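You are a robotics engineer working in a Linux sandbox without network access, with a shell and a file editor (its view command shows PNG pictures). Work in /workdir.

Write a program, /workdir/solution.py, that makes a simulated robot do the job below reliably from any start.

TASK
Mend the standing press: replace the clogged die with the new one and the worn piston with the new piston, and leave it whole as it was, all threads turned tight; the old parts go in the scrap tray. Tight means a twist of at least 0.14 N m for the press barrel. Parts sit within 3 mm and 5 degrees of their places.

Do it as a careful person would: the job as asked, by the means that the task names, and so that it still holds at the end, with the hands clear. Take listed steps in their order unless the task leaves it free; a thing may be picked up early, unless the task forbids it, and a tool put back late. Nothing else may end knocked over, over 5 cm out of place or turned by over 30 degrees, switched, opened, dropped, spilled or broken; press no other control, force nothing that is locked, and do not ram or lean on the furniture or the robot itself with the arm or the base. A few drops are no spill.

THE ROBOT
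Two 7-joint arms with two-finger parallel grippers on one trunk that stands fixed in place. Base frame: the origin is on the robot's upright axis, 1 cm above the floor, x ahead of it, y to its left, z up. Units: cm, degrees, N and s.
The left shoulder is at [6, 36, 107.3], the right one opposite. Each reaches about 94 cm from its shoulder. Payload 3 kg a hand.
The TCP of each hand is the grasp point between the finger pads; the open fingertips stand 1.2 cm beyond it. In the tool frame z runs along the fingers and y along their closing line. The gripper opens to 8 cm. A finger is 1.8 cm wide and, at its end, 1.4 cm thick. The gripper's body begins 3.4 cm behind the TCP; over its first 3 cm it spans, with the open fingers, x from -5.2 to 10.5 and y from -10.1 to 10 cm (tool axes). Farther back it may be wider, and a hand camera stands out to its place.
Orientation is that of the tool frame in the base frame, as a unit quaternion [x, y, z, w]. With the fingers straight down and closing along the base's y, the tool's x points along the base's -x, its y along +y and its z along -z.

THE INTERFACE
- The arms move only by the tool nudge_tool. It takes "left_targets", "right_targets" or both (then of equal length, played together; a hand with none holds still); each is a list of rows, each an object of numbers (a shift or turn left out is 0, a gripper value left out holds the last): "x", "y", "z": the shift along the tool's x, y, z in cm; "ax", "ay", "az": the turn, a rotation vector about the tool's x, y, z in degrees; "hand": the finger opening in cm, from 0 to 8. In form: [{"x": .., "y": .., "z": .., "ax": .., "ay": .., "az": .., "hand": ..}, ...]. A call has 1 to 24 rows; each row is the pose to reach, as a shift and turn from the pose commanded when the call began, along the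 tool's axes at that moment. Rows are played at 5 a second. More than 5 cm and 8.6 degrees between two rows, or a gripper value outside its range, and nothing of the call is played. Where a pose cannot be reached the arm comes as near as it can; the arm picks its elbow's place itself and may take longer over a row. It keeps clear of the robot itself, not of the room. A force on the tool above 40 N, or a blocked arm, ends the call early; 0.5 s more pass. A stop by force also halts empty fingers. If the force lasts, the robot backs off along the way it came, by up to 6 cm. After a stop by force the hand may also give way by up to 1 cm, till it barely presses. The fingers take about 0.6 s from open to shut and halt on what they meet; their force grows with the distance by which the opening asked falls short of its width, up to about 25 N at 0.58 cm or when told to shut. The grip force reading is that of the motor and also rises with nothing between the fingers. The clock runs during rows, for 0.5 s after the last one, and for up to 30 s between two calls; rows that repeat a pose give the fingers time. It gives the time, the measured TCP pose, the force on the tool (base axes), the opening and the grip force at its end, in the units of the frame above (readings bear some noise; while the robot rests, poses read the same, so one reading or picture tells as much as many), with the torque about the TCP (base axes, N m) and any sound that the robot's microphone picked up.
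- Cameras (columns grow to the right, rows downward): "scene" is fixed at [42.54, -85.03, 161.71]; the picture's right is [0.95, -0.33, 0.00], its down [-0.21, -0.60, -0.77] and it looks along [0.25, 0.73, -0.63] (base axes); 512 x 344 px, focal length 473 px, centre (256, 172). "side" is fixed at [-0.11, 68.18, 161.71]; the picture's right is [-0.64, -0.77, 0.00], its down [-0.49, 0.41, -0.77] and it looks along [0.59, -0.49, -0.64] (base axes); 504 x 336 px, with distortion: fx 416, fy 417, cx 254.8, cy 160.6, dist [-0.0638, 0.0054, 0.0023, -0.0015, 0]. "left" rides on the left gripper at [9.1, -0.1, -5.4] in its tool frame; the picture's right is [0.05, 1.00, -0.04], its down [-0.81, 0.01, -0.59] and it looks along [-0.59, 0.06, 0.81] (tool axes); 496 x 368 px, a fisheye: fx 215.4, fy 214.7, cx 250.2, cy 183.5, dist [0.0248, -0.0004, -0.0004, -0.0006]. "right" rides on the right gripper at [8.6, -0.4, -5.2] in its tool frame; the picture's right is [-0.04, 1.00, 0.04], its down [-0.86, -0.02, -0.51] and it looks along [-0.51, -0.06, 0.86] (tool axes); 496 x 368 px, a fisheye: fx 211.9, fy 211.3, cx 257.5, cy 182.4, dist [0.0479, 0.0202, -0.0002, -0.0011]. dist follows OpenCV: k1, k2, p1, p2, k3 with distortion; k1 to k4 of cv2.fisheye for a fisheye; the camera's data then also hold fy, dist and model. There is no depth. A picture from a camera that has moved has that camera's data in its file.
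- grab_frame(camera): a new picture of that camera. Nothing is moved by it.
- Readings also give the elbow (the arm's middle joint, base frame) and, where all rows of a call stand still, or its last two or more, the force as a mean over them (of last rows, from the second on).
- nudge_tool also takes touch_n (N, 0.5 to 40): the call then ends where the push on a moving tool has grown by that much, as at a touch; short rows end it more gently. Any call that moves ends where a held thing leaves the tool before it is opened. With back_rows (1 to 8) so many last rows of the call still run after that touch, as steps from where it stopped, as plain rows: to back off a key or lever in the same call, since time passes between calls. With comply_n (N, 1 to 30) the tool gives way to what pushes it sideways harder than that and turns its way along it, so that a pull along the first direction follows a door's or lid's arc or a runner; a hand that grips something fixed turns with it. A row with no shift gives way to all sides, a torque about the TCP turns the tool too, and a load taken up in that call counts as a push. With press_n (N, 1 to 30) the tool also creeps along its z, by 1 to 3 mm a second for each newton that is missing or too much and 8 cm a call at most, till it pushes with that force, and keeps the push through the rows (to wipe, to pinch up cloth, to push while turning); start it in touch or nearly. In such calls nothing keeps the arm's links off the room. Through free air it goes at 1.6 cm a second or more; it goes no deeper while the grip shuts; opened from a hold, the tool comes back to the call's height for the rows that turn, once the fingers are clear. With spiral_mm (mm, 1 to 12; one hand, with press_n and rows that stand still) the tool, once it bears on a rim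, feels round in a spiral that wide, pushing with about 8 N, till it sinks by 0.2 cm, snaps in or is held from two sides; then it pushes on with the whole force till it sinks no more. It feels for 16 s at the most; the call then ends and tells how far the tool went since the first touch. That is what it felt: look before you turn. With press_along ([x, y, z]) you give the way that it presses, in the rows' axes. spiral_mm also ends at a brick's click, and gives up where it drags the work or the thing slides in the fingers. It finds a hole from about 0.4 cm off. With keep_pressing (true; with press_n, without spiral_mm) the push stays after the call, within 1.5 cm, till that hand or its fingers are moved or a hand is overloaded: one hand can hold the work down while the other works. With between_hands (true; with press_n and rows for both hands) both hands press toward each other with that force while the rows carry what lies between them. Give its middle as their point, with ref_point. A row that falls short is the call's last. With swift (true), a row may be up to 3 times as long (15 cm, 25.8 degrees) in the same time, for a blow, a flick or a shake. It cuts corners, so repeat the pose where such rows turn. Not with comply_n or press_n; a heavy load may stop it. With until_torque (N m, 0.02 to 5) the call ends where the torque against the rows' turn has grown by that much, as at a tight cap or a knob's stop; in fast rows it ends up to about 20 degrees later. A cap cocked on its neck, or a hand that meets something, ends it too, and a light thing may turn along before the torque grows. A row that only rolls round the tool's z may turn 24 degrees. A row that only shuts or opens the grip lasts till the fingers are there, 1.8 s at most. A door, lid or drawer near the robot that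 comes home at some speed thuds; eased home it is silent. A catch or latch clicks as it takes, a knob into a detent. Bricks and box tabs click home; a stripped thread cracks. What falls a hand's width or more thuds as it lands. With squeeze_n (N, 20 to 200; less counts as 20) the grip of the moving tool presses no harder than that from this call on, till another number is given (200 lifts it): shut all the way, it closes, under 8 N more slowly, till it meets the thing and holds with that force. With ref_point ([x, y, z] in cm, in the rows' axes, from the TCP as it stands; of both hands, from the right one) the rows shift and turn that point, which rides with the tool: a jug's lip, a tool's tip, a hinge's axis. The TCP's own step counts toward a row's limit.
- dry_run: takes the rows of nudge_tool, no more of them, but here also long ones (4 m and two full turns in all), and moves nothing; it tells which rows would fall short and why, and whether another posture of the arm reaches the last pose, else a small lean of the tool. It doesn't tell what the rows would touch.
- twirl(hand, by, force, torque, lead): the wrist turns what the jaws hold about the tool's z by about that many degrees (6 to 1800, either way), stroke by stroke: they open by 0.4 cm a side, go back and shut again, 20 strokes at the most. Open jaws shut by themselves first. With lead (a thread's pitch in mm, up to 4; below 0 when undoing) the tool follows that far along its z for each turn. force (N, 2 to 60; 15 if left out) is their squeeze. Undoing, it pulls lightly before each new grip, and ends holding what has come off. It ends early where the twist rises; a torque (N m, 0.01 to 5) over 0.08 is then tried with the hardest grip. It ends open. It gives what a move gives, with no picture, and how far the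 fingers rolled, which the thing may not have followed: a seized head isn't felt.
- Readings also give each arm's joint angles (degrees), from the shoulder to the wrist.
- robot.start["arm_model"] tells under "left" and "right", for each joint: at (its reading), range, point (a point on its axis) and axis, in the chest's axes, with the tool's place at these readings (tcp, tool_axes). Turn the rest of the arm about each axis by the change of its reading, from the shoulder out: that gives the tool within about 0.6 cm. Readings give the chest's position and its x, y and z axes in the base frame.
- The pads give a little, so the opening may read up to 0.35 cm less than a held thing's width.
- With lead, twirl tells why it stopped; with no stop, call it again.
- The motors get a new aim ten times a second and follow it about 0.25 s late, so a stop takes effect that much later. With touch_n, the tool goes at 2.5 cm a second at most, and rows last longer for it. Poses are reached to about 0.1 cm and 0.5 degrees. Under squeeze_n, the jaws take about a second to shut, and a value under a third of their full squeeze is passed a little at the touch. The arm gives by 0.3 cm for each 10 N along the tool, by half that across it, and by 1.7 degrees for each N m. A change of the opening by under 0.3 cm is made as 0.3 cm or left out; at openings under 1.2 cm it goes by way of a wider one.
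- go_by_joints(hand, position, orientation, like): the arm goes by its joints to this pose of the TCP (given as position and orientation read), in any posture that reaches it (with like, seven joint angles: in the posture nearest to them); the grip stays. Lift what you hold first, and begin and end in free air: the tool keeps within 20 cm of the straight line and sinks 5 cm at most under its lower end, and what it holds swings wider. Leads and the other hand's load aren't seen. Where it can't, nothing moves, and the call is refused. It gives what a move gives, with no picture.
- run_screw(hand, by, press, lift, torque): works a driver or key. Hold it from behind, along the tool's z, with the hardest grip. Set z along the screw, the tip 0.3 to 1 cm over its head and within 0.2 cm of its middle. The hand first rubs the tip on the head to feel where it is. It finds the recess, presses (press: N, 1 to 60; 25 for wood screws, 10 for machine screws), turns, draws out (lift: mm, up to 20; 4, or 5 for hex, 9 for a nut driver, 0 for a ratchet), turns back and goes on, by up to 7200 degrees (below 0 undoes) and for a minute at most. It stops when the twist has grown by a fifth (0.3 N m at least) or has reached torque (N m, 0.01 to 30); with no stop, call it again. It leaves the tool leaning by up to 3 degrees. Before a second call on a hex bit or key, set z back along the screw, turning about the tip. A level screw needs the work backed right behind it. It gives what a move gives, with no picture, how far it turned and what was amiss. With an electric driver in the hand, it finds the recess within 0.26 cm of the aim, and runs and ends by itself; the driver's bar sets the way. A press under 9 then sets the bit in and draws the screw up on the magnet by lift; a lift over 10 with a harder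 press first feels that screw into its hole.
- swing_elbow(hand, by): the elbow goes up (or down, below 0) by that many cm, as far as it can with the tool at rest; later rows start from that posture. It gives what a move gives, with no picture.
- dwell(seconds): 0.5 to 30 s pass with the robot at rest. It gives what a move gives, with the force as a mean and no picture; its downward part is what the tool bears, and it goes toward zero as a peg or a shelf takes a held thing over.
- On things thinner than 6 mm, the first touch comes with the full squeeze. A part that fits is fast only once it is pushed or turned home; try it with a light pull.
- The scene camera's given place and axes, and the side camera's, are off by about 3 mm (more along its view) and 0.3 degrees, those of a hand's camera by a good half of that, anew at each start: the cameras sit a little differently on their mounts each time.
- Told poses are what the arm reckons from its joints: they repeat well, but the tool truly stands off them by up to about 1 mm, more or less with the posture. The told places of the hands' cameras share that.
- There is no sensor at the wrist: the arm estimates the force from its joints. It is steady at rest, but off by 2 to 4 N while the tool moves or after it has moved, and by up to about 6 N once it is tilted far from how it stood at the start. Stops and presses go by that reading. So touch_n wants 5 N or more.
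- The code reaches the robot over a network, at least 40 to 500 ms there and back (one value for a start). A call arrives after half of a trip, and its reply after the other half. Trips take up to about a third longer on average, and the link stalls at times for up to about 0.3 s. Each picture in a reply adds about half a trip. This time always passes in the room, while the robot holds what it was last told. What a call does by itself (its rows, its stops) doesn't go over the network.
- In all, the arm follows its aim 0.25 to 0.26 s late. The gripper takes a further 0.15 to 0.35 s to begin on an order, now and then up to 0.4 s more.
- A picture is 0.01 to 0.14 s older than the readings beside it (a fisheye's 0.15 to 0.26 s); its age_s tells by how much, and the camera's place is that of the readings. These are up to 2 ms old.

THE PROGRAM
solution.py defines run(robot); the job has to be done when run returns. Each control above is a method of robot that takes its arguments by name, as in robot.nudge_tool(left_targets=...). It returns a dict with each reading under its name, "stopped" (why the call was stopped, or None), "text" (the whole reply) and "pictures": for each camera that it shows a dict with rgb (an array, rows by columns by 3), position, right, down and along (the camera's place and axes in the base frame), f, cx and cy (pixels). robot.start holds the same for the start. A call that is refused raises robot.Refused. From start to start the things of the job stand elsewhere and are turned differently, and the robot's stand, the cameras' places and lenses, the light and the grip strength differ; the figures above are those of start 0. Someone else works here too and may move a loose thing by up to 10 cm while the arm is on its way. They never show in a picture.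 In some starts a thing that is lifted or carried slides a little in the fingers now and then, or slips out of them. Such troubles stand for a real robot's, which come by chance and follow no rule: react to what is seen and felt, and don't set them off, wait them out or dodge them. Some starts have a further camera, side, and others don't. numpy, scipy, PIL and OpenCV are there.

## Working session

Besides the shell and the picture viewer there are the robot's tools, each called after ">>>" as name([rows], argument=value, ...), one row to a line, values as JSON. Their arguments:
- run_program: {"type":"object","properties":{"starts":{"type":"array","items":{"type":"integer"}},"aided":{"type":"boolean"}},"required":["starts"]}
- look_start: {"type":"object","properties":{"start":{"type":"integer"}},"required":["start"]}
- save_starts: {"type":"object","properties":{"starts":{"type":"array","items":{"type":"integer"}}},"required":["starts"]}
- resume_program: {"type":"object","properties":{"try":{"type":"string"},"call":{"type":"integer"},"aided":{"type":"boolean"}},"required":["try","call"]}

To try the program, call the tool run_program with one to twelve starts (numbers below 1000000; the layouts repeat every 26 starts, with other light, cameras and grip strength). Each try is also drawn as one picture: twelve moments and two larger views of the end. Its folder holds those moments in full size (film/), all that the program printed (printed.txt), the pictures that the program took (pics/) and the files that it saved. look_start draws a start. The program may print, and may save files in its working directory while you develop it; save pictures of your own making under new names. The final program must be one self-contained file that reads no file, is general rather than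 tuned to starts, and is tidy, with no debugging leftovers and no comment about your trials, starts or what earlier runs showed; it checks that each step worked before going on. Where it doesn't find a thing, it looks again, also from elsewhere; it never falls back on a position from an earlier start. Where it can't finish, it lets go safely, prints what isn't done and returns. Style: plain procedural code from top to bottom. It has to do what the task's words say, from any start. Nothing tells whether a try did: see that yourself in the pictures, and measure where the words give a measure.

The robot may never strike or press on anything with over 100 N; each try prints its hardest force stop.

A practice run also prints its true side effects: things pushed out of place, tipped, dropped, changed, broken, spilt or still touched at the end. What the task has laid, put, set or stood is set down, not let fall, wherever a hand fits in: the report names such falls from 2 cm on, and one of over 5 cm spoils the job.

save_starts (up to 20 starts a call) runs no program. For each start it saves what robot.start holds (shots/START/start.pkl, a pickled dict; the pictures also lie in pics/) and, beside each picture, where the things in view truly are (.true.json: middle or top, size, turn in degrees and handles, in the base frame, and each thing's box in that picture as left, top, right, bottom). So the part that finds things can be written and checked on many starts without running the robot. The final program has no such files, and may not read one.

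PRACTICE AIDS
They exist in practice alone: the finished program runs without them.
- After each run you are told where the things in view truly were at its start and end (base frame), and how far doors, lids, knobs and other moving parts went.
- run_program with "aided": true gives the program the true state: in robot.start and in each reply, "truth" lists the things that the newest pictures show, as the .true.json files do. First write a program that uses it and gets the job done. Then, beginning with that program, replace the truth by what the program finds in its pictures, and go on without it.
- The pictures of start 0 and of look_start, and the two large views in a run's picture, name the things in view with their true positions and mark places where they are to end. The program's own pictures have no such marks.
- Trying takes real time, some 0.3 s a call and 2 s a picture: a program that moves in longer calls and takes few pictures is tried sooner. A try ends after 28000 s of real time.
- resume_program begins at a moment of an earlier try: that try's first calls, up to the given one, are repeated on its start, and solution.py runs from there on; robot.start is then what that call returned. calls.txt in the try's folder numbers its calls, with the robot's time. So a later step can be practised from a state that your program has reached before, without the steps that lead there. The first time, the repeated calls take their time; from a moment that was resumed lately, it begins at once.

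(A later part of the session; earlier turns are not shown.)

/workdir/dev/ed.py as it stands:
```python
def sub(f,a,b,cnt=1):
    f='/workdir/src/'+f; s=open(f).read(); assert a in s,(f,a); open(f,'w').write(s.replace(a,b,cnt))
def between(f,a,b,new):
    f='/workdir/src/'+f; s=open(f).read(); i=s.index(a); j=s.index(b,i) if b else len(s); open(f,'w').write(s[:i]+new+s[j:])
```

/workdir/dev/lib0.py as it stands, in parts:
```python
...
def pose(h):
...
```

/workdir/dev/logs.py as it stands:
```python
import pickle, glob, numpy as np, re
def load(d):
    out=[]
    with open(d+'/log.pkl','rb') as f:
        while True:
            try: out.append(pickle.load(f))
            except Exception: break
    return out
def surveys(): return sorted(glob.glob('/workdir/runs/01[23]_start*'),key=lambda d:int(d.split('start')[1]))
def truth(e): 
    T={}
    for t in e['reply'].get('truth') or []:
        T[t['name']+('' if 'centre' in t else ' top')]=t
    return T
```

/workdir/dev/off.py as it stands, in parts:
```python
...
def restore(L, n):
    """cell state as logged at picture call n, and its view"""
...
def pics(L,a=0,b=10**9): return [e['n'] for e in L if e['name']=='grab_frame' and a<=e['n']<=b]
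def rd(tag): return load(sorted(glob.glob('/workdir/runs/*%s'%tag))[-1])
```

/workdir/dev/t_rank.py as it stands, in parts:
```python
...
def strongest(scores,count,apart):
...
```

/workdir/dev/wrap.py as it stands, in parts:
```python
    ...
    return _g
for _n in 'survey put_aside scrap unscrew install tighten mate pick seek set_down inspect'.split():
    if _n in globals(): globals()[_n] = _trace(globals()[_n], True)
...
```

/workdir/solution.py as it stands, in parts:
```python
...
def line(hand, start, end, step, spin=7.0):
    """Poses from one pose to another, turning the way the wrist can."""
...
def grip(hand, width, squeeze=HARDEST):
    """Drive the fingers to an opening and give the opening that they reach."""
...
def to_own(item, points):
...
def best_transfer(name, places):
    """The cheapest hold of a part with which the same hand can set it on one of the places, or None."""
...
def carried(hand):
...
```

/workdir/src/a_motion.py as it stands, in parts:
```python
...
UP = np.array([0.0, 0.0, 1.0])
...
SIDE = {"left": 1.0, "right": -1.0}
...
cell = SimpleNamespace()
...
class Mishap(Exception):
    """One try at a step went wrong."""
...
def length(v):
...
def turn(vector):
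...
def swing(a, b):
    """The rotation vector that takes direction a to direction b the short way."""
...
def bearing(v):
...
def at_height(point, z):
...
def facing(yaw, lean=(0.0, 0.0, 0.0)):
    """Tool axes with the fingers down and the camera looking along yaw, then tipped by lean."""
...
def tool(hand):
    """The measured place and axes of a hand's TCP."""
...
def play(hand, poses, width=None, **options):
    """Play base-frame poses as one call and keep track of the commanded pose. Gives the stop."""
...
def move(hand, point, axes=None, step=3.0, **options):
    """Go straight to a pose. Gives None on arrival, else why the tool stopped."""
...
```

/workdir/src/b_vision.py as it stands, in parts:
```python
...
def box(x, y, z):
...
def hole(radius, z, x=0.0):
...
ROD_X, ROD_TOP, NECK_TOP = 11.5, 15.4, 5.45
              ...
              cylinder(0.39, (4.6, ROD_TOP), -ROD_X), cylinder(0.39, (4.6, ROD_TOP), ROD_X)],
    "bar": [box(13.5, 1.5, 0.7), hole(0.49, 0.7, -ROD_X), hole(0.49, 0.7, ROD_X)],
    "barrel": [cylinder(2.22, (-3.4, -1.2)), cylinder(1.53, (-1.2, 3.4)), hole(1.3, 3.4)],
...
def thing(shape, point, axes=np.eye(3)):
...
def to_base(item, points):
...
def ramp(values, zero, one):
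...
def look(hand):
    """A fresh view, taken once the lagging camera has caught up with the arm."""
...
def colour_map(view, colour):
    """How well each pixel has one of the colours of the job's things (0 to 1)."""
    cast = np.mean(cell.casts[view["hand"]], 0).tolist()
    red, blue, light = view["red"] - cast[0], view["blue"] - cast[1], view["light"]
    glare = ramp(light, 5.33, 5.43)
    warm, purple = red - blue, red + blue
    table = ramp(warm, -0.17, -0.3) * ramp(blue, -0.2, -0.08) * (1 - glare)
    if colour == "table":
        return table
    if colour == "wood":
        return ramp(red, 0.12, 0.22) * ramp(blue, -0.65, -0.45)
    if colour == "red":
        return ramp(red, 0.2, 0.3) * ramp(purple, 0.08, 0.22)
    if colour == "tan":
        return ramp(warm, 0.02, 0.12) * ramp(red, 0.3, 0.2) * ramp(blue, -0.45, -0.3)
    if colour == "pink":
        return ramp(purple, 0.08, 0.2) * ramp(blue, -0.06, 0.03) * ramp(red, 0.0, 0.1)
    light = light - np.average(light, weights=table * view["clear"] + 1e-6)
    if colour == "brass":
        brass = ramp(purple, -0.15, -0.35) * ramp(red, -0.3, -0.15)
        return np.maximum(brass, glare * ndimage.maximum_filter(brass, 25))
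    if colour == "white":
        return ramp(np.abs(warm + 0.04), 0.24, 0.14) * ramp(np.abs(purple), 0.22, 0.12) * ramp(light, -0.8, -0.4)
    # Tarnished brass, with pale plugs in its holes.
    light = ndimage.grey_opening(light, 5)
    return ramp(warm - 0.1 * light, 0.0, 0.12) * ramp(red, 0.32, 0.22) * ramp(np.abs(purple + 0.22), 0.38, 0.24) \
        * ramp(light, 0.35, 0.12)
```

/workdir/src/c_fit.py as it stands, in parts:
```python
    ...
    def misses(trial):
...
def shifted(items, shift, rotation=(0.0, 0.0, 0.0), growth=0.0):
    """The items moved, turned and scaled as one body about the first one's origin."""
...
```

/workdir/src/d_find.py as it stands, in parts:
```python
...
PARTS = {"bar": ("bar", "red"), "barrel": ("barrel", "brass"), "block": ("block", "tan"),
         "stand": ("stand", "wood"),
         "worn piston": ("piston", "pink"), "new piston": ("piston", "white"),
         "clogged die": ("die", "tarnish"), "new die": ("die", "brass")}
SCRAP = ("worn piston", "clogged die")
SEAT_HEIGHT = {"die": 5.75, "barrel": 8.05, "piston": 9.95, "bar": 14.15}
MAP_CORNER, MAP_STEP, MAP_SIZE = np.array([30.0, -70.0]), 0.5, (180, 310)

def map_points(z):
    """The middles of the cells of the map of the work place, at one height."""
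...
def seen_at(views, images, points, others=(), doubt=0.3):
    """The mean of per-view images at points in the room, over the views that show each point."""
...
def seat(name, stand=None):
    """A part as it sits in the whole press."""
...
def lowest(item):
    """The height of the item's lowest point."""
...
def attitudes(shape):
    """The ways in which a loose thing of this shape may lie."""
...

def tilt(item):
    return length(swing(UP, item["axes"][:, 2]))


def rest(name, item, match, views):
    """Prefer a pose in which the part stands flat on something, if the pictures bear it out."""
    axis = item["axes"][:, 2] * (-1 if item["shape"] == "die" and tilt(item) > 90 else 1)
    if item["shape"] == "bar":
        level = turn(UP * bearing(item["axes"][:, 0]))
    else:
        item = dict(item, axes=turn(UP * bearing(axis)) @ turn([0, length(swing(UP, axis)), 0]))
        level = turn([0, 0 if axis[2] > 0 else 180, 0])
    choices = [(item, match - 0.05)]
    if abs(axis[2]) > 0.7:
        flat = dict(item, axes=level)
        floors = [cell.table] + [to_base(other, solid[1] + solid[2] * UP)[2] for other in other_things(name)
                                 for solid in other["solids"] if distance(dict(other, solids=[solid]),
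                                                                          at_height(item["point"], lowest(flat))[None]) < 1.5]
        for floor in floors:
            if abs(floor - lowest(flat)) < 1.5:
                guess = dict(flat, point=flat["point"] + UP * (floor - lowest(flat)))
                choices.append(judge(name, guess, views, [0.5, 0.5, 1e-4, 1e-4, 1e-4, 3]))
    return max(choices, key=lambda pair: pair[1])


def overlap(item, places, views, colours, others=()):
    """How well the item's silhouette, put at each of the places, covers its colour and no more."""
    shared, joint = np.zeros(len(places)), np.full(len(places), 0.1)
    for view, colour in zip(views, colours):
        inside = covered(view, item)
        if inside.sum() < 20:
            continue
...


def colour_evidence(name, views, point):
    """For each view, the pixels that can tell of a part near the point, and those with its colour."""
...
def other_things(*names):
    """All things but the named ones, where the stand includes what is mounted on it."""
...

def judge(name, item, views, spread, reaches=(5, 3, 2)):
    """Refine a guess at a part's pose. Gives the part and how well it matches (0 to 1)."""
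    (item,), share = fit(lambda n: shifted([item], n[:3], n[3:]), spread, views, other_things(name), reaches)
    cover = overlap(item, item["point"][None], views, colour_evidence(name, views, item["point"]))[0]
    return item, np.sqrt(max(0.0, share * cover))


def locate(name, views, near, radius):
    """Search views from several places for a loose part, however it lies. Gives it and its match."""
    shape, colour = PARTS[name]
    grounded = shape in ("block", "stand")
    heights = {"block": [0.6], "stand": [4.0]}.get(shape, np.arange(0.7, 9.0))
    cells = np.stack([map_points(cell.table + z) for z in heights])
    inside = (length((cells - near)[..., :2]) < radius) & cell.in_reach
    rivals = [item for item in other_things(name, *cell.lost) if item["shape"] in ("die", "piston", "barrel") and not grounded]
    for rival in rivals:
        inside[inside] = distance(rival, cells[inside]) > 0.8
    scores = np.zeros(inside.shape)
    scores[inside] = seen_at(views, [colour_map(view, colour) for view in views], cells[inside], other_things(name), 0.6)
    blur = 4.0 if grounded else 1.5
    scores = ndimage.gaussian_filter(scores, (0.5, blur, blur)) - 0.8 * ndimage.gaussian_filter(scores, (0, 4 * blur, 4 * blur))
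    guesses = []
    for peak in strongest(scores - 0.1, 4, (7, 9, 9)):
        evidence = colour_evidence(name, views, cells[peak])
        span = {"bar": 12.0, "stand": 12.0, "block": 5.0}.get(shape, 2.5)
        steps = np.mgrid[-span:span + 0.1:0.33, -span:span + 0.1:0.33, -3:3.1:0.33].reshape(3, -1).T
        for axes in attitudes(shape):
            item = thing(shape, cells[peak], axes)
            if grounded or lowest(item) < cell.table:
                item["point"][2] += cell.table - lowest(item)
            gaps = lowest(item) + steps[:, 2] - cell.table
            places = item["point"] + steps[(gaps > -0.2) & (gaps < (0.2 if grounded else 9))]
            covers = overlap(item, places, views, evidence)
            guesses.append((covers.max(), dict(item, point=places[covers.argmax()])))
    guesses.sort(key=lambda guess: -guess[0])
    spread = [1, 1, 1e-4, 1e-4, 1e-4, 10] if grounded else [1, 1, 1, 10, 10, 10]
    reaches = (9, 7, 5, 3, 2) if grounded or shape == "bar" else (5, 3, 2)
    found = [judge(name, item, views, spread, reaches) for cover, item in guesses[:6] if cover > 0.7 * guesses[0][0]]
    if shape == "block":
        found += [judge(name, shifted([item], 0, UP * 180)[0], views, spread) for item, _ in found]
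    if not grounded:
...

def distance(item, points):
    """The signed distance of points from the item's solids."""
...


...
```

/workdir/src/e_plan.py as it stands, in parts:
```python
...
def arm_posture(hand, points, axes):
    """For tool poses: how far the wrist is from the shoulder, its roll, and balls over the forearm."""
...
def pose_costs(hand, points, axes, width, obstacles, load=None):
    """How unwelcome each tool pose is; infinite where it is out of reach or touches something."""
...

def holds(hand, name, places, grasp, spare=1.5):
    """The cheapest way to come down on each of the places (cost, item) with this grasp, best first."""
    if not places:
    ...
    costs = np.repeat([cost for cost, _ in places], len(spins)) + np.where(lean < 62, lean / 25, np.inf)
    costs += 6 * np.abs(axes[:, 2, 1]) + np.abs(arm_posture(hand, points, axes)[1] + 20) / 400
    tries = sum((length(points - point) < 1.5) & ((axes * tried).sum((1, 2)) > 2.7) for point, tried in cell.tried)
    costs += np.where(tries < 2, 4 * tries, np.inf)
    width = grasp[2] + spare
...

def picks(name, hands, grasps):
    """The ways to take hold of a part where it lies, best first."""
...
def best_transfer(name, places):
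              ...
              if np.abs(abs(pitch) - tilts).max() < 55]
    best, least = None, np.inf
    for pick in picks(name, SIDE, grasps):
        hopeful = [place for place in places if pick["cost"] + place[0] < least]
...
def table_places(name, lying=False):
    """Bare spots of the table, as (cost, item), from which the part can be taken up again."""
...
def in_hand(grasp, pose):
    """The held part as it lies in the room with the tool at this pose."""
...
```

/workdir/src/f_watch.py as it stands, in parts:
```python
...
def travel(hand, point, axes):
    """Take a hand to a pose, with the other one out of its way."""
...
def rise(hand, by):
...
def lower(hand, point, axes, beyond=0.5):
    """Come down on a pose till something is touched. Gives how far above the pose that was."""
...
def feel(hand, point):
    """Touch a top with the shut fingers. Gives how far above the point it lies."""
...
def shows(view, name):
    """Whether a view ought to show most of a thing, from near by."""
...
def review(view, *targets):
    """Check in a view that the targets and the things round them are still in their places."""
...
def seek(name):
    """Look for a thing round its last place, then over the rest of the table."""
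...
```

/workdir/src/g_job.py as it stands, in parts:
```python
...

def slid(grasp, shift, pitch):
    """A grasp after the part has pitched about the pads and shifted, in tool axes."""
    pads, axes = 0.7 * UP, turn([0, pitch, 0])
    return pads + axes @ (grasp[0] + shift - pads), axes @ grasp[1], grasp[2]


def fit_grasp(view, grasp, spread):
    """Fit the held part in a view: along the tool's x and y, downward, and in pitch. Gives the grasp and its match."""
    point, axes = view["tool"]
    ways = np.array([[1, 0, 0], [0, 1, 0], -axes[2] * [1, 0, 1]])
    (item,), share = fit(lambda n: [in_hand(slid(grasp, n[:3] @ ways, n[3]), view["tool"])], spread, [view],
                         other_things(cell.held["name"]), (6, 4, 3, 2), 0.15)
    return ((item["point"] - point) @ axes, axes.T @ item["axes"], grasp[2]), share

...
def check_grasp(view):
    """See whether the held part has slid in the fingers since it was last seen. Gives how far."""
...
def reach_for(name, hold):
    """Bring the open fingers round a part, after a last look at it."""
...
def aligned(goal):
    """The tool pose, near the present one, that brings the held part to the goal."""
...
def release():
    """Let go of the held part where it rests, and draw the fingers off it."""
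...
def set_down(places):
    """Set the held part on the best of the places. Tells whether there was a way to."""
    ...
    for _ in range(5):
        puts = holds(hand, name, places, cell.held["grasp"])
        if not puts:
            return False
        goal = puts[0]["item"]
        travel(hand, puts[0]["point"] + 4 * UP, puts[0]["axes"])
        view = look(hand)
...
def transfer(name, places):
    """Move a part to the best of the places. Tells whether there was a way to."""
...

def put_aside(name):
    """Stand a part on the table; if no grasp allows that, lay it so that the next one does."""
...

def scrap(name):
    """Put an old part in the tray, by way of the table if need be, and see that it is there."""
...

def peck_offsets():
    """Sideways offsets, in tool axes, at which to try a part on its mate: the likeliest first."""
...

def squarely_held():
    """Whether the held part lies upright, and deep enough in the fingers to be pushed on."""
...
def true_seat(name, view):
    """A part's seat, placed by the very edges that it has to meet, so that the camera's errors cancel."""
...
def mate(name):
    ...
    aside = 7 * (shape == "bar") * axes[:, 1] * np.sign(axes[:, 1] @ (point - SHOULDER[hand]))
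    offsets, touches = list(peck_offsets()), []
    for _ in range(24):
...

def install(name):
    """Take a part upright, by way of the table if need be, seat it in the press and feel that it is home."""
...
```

```bash
cd /workdir && cp -r src /tmp/src_018 && python - <<'E'
exec(open('/workdir/dev/ed.py').read())
sub('b_vision.py','''    "bar": [box(13.5, 1.5, 0.7), hole(0.49, 0.7, -ROD_X), hole(0.49, 0.7, ROD_X)],''',
'''    "bar": [box(13.5, 1.5, 0.7), *(hole(0.49, z, x) for z in (-0.7, 0.7) for x in (-ROD_X, ROD_X))],''')
sub('b_vision.py','''        return ramp(np.abs(warm + 0.04), 0.24, 0.14) * ramp(np.abs(purple), 0.22, 0.12) * ramp(light, -0.8, -0.4)''',
'''        return ramp(warm, -0.28, -0.18) * ramp(warm + 0.2 * np.minimum(light, 0.3), 0.24, 0.14) \\
            * ramp(np.abs(purple), 0.22, 0.12) * ramp(light, -0.8, -0.4)''')
between('d_find.py','def rest(','def overlap','''def on_edge(item):
    return item["shape"] == "bar" and abs(item["axes"][2, 1]) > abs(item["axes"][2, 2])


def rest(name, item, match, views):
    """Prefer a pose in which the part stands flat on something, if the pictures bear it out."""
    axis = item["axes"][:, 2] * (-1 if item["shape"] == "die" and tilt(item) > 90 else 1)
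    if name == "bar":
        item = dict(item, axes=item["axes"] @ turn([180 * (item["axes"][2, 1:].sum() < 0), 0, 0]))
        level = turn(UP * bearing(item["axes"][:, 0])) @ turn([90 * on_edge(item), 0, 0])
    else:
        item = dict(item, axes=turn(UP * bearing(axis)) @ turn([0, length(swing(UP, axis)), 0]))
        level = turn([0, 0 if axis[2] > 0 else 180, 0])
    choices = [(item, match - 0.05)]
    if level[:, 2] @ item["axes"][:, 2] > 0.7:
        flat = dict(item, axes=level)
        under = at_height(item["point"], lowest(flat))[None]
        floors = [cell.table] + [to_base(other, solid[1] + solid[2] * UP)[2] for other in other_things(name)
                                 for solid in other["solids"] if distance(dict(other, solids=[solid]), under) < 1.5]
        for floor in floors:
            if abs(floor - lowest(flat)) < 1.5:
                guess = dict(flat, point=flat["point"] + UP * (floor - lowest(flat)))
                choices.append(judge(name, guess, views, [0.5, 0.5, 1e-4, 1e-4, 1e-4, 3]))
    return max(choices, key=lambda pair: pair[1])


''')
between('d_find.py','def judge(','def distance','''def judge(name, item, views, spread, reaches=(5, 3, 2)):
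    """Refine a guess at a part's pose. Gives the part and how well it matches (0 to 1)."""
    (item,), share = fit(lambda n: shifted([item], n[:3], n[3:]), spread, views, other_things(name), reaches)
    if name == "bar":
        # Only its ends and holes tell where the bar lies along its length.
        marks = dict(item, solids=[box((x, x), 1.5, 0.7) for x in (-13.5, 13.5)] + item["solids"][1:])
        _, marked = fit(lambda n: shifted([marks], n), [0.05] * 3, views, [item, *other_things(name)], (3, 2), 0.1)
        share = min(share, 1.5 * marked)
    cover = overlap(item, item["point"][None], views, colour_evidence(name, views, item["point"]))[0]
    return item, np.sqrt(max(0.0, share * cover))


def guess_poses(name, views, point, span, ways):
    """The three poses round a point, as (cover, item), in which a thing's silhouette covers its colour best."""
    shape, evidence, guesses = PARTS[name][0], colour_evidence(name, views, point), []
    steps = np.mgrid[-span:span + 0.1:0.33, -span:span + 0.1:0.33, -3:3.1:0.33].reshape(3, -1).T
    for axes in ways:
        item = thing(shape, point, axes)
        if name in GROUNDED or lowest(item) < cell.table:
            item["point"][2] += cell.table - lowest(item)
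        gaps = lowest(item) + steps[:, 2] - cell.table
        places = item["point"] + steps[(gaps > -0.2) & (gaps < (0.2 if name in GROUNDED else 9))]
        covers = overlap(item, places, views, evidence)
        guesses.append((covers.max(), dict(item, point=places[covers.argmax()])))
    return sorted(guesses, key=lambda guess: -guess[0])[:3]


def locate(name, views, near, radius):
    """Search views from several places for a loose part, however it lies. Gives it and its match."""
    (shape, colour), grounded = PARTS[name], name in GROUNDED
    heights = {"block": [0.6], "stand": [4.0]}.get(shape, np.arange(0.7, 9.0))
    cells = np.stack([map_points(cell.table + z) for z in heights])
    inside = (length((cells - near)[..., :2]) < radius) & cell.in_reach
    rivals = [item for item in other_things(name, *cell.lost) if item["shape"] in ("die", "piston", "barrel") and not grounded]
    for rival in rivals:
        inside[inside] = distance(rival, cells[inside]) > 0.8
    scores = np.zeros(inside.shape)
    scores[inside] = seen_at(views, [colour_map(view, colour) for view in views], cells[inside], other_things(name), 0.6)
    blur = 4.0 if grounded else 1.5
    scores = ndimage.gaussian_filter(scores, (0.5, blur, blur)) - 0.8 * ndimage.gaussian_filter(scores, (0, 4 * blur, 4 * blur))
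    span, guesses = {"bar": 12.0, "stand": 12.0, "block": 5.0}.get(shape, 2.5), []
    for peak in strongest(scores - 0.1, 5, (7, 9, 9)):
        guesses += guess_poses(name, views, cells[peak], span, attitudes(shape))
        if shape == "bar":
            flat = guesses[-3][1]
            guesses += guess_poses(name, views, flat["point"], 4.0, leanings(flat["axes"]))
    spread = [1, 1, 1e-4, 1e-4, 1e-4, 10] if grounded else [1, 1, 1, 10, 10, 10]
    reaches = (9, 7, 5, 3, 2) if grounded or shape == "bar" else (5, 3, 2)
    found = [judge(name, item, views, spread, reaches) for cover, item in guesses
             if cover > 0.7 * max(best for best, _ in guesses)]
    if shape == "block":
        found += [judge(name, shifted([item], 0, UP * 180)[0], views, spread) for item, _ in found]
    if not grounded:
        found = [rest(name, item, match, views) for item, match in found
                 if all(distance(rival, item["point"][None]) > 0 for rival in rivals)]
    return max(found, key=lambda pair: pair[1], default=(None, 0.0))


''')
sub('d_find.py','''SCRAP = ("worn piston", "clogged die")
''','''SCRAP = ("worn piston", "clogged die")
GROUNDED = ("block", "stand")
''')
sub('d_find.py','''def tilt(item):''','''def leanings(axes):
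    """The ways in which the bar may be propped up or tipped, about a level guess."""
    return [axes @ turn(UP * yaw) @ turn([0, pitch, 0]) @ turn([tip, 0, 0])
            for yaw in (-5, 0, 5) for pitch in range(-30, 31, 10) for tip in (0, 45, 90, 135)]


def tilt(item):''')
E
cat > dev/t_bar.py <<'E'
exec(open('dev/off.py').read())
import time
_f=fit
def fit(*a,**k):
    r=_f(*a,**k); S.append(r[1]); return r
for d in sorted(glob.glob('runs/018_*')):
    L=load(d); out=[]
    for n in pics(L):
        if L[n]['stack'][-2]=='reach_for' and 'bar' in L[n]['cell']['things']:
            v=restore(L,n)
            if 'bar' in cell.mounted or not (shows(v,'bar') or distance(cell.things['bar'],v['tool'][0][None])<5): continue
            S=[]; it,m=judge('bar',cell.things['bar'],[v],[0.5, 0.5, 1e-4, 1e-4, 1e-4, 4], (8, 5, 3, 2))
            out.append('%d: %.2f/%.2f m%.2f e%.1f'%(n,*S,m,length(it['point']-v['truth']['press bar']['centre'])))
    print(d[5:],*out,sep=' | '); del L
L=rd('018_start116')
for ns in ((497,502,505),(508,511,514)):
    vs=[restore(L,n) for n in ns]; t=time.time(); it,m=locate('bar',vs,cell.things['bar']['point'],26); print(it['point'],tilt(it),bearing(it['axes'][:,0]),m,time.time()-t)
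E
python dev/t_bar.py; python dev/t_rank.py 018 017_start1 | sed 's/rank \[[0-9]*\] \[[^]]*\]//g'
```

```text
018_start105 | 270: 0.89/0.84 m0.87 e0.1 | 693: 0.98/0.91 m0.92 e0.1
018_start109 | 297: 0.94/0.92 m0.88 e0.1 | 526: 0.05/0.13 m0.11 e3.4 | 550: 0.90/0.87 m0.89 e0.1
018_start113 | 532: 0.97/0.92 m0.92 e0.1
018_start116 | 331: 0.94/0.86 m0.79 e0.2 | 447: 0.93/0.87 m0.85 e0.2 | 480: 0.93/0.88 m0.90 e0.1
018_start117
018_start118 | 698: 0.93/0.91 m0.90 e0.1
018_start122 | 320: 0.97/0.92 m0.89 e0.1 | 481: 0.98/0.92 m0.92 e0.1 | 514: 0.98/0.92 m0.92 e0.1
018_start123 | 280: 0.98/0.90 m0.92 e0.1 | 531: 0.59/0.04 m0.15 e6.7 | 644: 0.43/0.09 m0.30 e6.5 | 735: 0.59/0.04 m0.15 e6.3
018_start124 | 613: 0.98/0.92 m0.92 e0.0
018_start125 | 508: 0.45/0.81 m0.56 e0.3 | 854: 0.14/0.50 m0.28 e0.8 | 878: 0.95/0.91 m0.91 e0.1
018_start127 | 323: 0.75/0.85 m0.65 e0.2 | 407: 0.87/0.83 m0.83 e0.2 | 564: 0.85/0.77 m0.81 e0.1 | 592: 0.90/0.83 m0.89 e0.0
018_start128 | 334: 0.97/0.90 m0.86 e0.1 | 510: 0.97/0.84 m0.91 e0.1
[82.41 16.33 74.66] 90.0000000252219 43.51830111947425 0.9103046230918834 29.96565008163452
[82.45 16.32 74.66] 89.99999988177524 43.55137076190676 0.9199185979288168 37.10736870765686
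017_start10  err 0.09 m 0.78 4s  err 0.15 m 0.88 2s
017_start11  err 0.09 m 0.74 4s  err 0.11 m 0.82 2s
017_start17  err 0.12 m 0.76 4s  err 0.16 m 0.75 3s
018_start105  err 0.08 m 0.81 5s  err 0.14 m 0.83 3s
018_start109  err 0.09 m 0.78 4s  err 0.12 m 0.71 3s
018_start113  err 0.14 m 0.74 5s  err 0.13 m 0.81 2s
018_start116  err 0.12 m 0.77 4s  err 0.13 m 0.77 3s
018_start117  err 0.07 m 0.72 4s  err 0.05 m 0.86 3s
018_start118  err 0.09 m 0.77 3s  err 0.21 m 0.75 3s
018_start122  err 0.07 m 0.74 4s  err 0.11 m 0.84 2s
018_start123  err 0.11 m 0.74 4s  err 0.10 m 0.81 3s
018_start124  err 0.17 m 0.80 4s  err 0.11 m 0.78 3s
018_start125  err 0.10 m 0.79 4s  err 0.15 m 0.88 3s
018_start127  err 0.10 m 0.72 4s  err 0.13 m 0.85 3s
018_start128  err 0.19 m 0.82 4s  err 0.17 m 0.88 3s
```

```bash
cd /workdir && python - <<'E'
exec(open('/workdir/dev/ed.py').read())
sub('d_find.py','''        if shape == "bar":
            flat = guesses[-3][1]
            guesses += guess_poses(name, views, flat["point"], 4.0, leanings(flat["axes"]))
''','''    if shape == "bar" and guesses:
        _, flat = max(guesses, key=lambda guess: guess[0])
        guesses += guess_poses(name, views, flat["point"], 4.0, leanings(flat["axes"]))
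''')
sub('e_plan.py','''def holds(hand, name''','''def slid(grasp, shift, pitch):
    """A grasp after the part has shifted, in tool axes, and pitched about the pads."""
    pads, axes = 0.7 * UP, turn([0, pitch, 0])
    return pads + axes @ (grasp[0] + shift - pads), axes @ grasp[1], grasp[2]


def bar_grasps(edgewise=False):
    """Deep and shallow grasps all along the bar, for one that lies awkwardly."""
    grasp = (1.7 * UP, facing(0) @ turn([90, 0, 0]), 1.4 * cell.scale) if edgewise else (0.75 * UP, facing(0), 3.0 * cell.scale)
    return [slid(grasp, [x, 0, z], pitch) for x in np.linspace(-11, 11, 9) for z in (0, 0.45) for pitch in range(-30, 31, 15)]


def holds(hand, name''')
between('g_job.py','def slid(','def fit_grasp','')
sub('e_plan.py','''    costs += 6 * np.abs(axes[:, 2, 1]) + np.abs(arm_posture(hand, points, axes)[1] + 20) / 400
''','''    costs += 6 * np.abs(axes[:, 2, 1]) + np.abs(arm_posture(hand, points, axes)[1] + 20) / 400
    costs += 3 * ramp(abs(grasp[0][0]), 4.5, 11)
''')
sub('e_plan.py','''    best, least = None, np.inf
''','''    if name == "bar" and name not in cell.mounted:
        grasps = bar_grasps()
    best, least = None, np.inf
''')
sub('g_job.py','''        puts = holds(hand, name, places, cell.held["grasp"])
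        if not puts:
            return False
        goal = puts[0]["item"]
''','''        # Fingers that reach below the part meet the ground first.
        for gap in (0.0, 0.5, 1.0, 1.5):
            puts = holds(hand, name, [(cost, shifted([item], gap * UP)[0]) for cost, item in places], cell.held["grasp"])
            if puts or not stands_back(name):
                break
        if not puts:
            return False
        goal = puts[0]["item"]
''')
E
grep -n "stands_back" src/*.py
```

```text
src/g_job.py:115:            if puts or not stands_back(name):
```

```bash
cd /workdir && python - <<'E'
exec(open('/workdir/dev/ed.py').read())
between('g_job.py','        # Fingers that reach below the part meet','        if not puts:\n            return False','''        puts = holds(hand, name, places, cell.held["grasp"])
''')
between('g_job.py','def put_aside','def scrap','''def topple(name):
    """Push the bar off its edge with one finger, to the side that has more room."""
    item, pushes = cell.things[name], []
    spine = to_base(item, np.linspace([-13, 0, 0], [13, 0, 0], 14))
    for hold in picks(name, SIDE, bar_grasps(True))[:12]:
        load = np.c_[(spine - hold["point"]) @ hold["axes"], np.full(len(spine), 0.7)]
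        for push in np.outer([-3.2, 3.2], hold["axes"][:, 1] * [1, 1, 0]):
            cost = pose_costs(hold["hand"], hold["point"][None] + push, hold["axes"][None], hold["width"], other_things(name), load)
            pushes.append((hold["cost"] + min(cost[0], 30), hold, push))
    if pushes:
        _, hold, push = min(pushes, key=lambda choice: choice[0])
        reach_for(name, hold)
        move(hold["hand"], cell.aim[hold["hand"]][0] + push, step=0.2, touch_n=6)
        rise(hold["hand"], 4)


def put_aside(name):
    """Stand a part on the table; if no grasp allows that, lay it so that the next one does."""
    if on_edge(cell.things[name]):
        topple(name)
        cell.lost.append(name)
        raise Mishap(f"the {name} stood on its edge")
    places = table_places(name)
    if transfer(name, places) or name != "bar" and transfer(name, table_places(name, True)):
        return
    # Fingers that reach below the held part meet the table first.
    raised = [(cost + 9 * gap, shifted([item], gap * UP)[0]) for gap in (0.5, 1.0, 1.5) for cost, item in places[:50]]
    if cell.held and set_down(raised):
        return seek(name)
    cell.lost += [name] * (name not in cell.mounted and not cell.held)
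    raise Mishap(f"there is no way to move the {name}")


''')
between('g_job.py','def peck_offsets','def squarely_held','''def end_of(item, side):
    """The middle of a part's top (side 1) or foot (side -1)."""
    return to_base(item, side * UP * max(side * middle[2] + half[2] for _, middle, half in item["solids"]))


def likeliest_spot(seen, misses):
    """Where to try a part's foot: near where its mate is seen, away from where it has met the rim."""
    spots = seen + np.dstack([*np.mgrid[-0.4:0.41:0.02, -0.4:0.41:0.02], np.zeros((41, 41))])
    odds = 1 / (1 + (length(spots - seen) / 0.13) ** 2) ** 2
    for miss in misses:
        odds *= 0.07 + ramp(length((spots - miss)[..., :2]), 0.04, 0.12)
    return spots.reshape(-1, 3)[ndimage.gaussian_filter(odds, 2).argmax()]


def peck(spot, z):
    """Trim the held part's foot over a spot, and feel for a rim with the tool at height z."""
    hand = cell.held["hand"]
    for _ in range(4):
        error = at_height(spot - end_of(in_hand(cell.held["grasp"], tool(hand)), -1), 0)
        if length(error) > 0.03:
            play(hand, [(cell.aim[hand][0] + 0.8 * error, cell.aim[hand][1])])
    lower(hand, at_height(cell.aim[hand][0], z), cell.aim[hand][1], 0.55)


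''')
between('g_job.py','    offsets, touches = list(peck_offsets()), []','def install','''    misses, levels = [], []
    for _ in range(24):
        if len(levels) % 8 == 0 or levels[-1] > 0.25:
            travel(hand, point + UP * hover + aside, axes)
            view, levels = look(hand), []
            check_grasp(view)
            review(view, "stand")
            if not squarely_held():
                return False
            goal = true_seat(name, view)
            point, axes = aligned(goal)
            move(hand, point + UP * hover, axes, step=1.0)
        spot = likeliest_spot(end_of(goal, -1), misses)
        trial = point + spot - end_of(goal, -1)
        if not move(hand, trial + UP * (rim + 0.45), axes, step=0.15, touch_n=7):
            peck(spot, point[2] + rim)
        height = tool(hand)[0][2] - point[2] - rim
        if height < max([-0.06] + levels) - 0.18 and abs(lower(hand, trial + UP * landing, axes)) < 0.22:
            release()
            return True
        # An earlier touch that went deeper than this one was no miss.
        if levels and -0.25 < levels[-1] < height - 0.18:
            misses.pop()
        levels.append(height)
        misses.append(end_of(in_hand(cell.held["grasp"], tool(hand)), -1))
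        move(hand, at_height(tool(hand)[0], point[2] + rim + max(height, 0) + 0.4), step=0.4)
    rise(hand, 2)
    return False


def height_over_seat(name, hand):
    """Feel how far the top of a part in the press stands above where it belongs."""
    return feel(hand, end_of(seat(name), 1))


''')
E
sed -i "s/'survey put_aside/'survey topple put_aside/" dev/wrap.py; sh mk.sh; python -c "import solution"; cat dev/sum.sh; cat dev/o.sh; cat mk.sh
```

```text
for d in runs/$1_start*; do echo "== ${d#*start}: twists $(grep stroke $d/out.txt | awk '$6>0.1{printf "%s@%s ",$6,$1} $5<240&&$6<=0.1{n++} END{printf "false%d",n}') feel $(grep ' feel ' $d/out.txt | awk '{printf "%s ",$NF}') pecks $(awk '/== mate/{if(m)printf "%d ",c; m=1;c=0;on=1} /== (install|inspect|pick|seek|put)|stroke| feel /{on=0} / lower /{if(on)c++} END{printf "%d",c}' $d/out.txt) bumps $(awk '/== /{on=/set_down/} / lower /{if(on&&($5>0.45||$5<-0.45))printf "%s@%s ",$5,$1}' $d/out.txt)"; awk '/^[0-9]/{n=$1;next} !/is mended/{sub(/\(stopped in row [0-9]* \((left|right) hand\):/,"("); print "  ",n,substr($0,1,105)}' $d/out.txt | head -12; grep "SOUND" $d/out.txt | cut -c1-100; done
# o.sh tag from to
awk -v a=$2 -v b=$3 '{if($1+0>0)n=$1+0} n>=a&&n<=b' runs/$1/out.txt | cut -c1-125 | sed 's/  */ /g' | grep -v "refit.* 0\.[6-9].$" | grep -v " press \[.* 0\.[7-9].$"
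cd /workdir && cat src/*.py dev/wrap.py > solution.py && python -c "import solution"
```

```bash
cd /workdir && python - <<'E'
exec(open('/workdir/dev/ed.py').read())
sub('g_job.py','''        trial = point + spot - end_of(goal, -1)
        if not move(hand, trial + UP * (rim + 0.45), axes, step=0.15, touch_n=7):
            peck(spot, point[2] + rim)
        height = tool(hand)[0][2] - point[2] - rim
        if height < max([-0.06] + levels) - 0.18 and abs(lower(hand, trial + UP * landing, axes)) < 0.22:
''','''        if not move(hand, point + spot - end_of(goal, -1) + UP * (rim + 0.45), axes, step=0.15, touch_n=7):
            centre_over(spot)
            sink(hand, point[2] + rim)
        height = tool(hand)[0][2] - point[2] - rim
        if height < max([-0.06] + levels) - 0.18 and abs(sink(hand, point[2] + landing)) < 0.22:
''')
between('g_job.py','def peck(','def squarely_held','''def centre_over(spot):
    """Trim the tool's place till the held part's foot stands over a spot."""
    hand = cell.held["hand"]
    for _ in range(4):
        error = at_height(spot - end_of(in_hand(cell.held["grasp"], tool(hand)), -1), 0)
        if length(error) > 0.03:
            play(hand, [(cell.aim[hand][0] + 0.8 * error, cell.aim[hand][1])])


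def sink(hand, z):
    """Feel straight down for something at the tool height z. Gives how far above it the tool stopped."""
    return lower(hand, at_height(cell.aim[hand][0], z), cell.aim[hand][1], 0.55)


''')
E
cat > dev/drop.py <<'E'

# ---- development only: my own drops, to practise the recovery
DROP = dict(names=('bar',), count=3, steps=('survey', 'put_aside bar', 'install bar', 'inspect bar'), p=0.3)
_move, _pers, _state = move, persevere, dict(left=DROP['count'], rng=None)
def persevere(step, *names):
    if DROP['steps'] is None or ' '.join([step.__name__, *names]) in DROP['steps']: return _pers(step, *names)
def move(hand, point, axes=None, **o):
    if _state['rng'] is None: _state['rng'] = np.random.default_rng(int(cell.robot.start['pictures']['left']['rgb'].sum()))
    rng = _state['rng']
    if carried(hand) in DROP['names'] and _state['left'] and _sys._getframe(1).f_code.co_name == 'fly' and length(point - cell.aim[hand][0]) > 4 and rng.random() < DROP['p']:
        _state['left'] -= 1; poses = line(hand, cell.aim[hand], (point, axes), 1.0); p, A = poses[rng.integers(len(poses) // 3, len(poses))]
        _move(hand, p, A); high = p[2] > cell.table + 14 and distance(cell.things['stand'], in_hand(cell.held['grasp'], (p, A))['point'][None]) > 7
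        tip = A @ turn([rng.uniform(-50, 50) * high, 0, 0]); _move(hand, p, tip); grip(hand, 8); _move(hand, p + 2 * UP, A); grip(hand, 0)
        t = PX.T.get({'bar': 'press bar', 'barrel': 'press barrel'}.get(carried(hand), carried(hand)))
        print('DROPPED', carried(hand), 'to', t and (to_own(cell.things['stand'], np.array(t['centre'])), t['tilt']))
        cell.reading = dict(cell.reading, stopped='dropped'); return 'dropped'
    return _move(hand, point, axes, **o)
E
cat src/*.py dev/wrap.py dev/drop.py > solution.py && python -c "import solution" && python - <<'E'
exec(open('dev/off.py').read())
import time
L=rd('018_start116'); vs=[restore(L,n) for n in (508,511,514)]; cell.lost=[]; cell.tried=[]
t=time.time(); it,m=locate('bar',vs,cell.things['bar']['point'],14); cell.things['bar']=it; print(m,time.time()-t)
t=time.time(); W=picks('bar',SIDE,bar_grasps(True)); print(len(W),W[0]['cost'],W[0]['point'],time.time()-t)
restore(L,480); cell.tried=[]; t=time.time(); P=table_places('bar'); print(time.time()-t); h=best_transfer('bar',P); print(h['cost'],h['grasp'][0],time.time()-t)
E
```

```text
0.9197320407139046 18.780079126358032
24 0.6652801234116679 [78.46 12.53 76.36] 1.4830217361450195
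0.17914962768554688
0.601441940831033 [-2.75  0.    1.2 ] 1.7280163764953613
```

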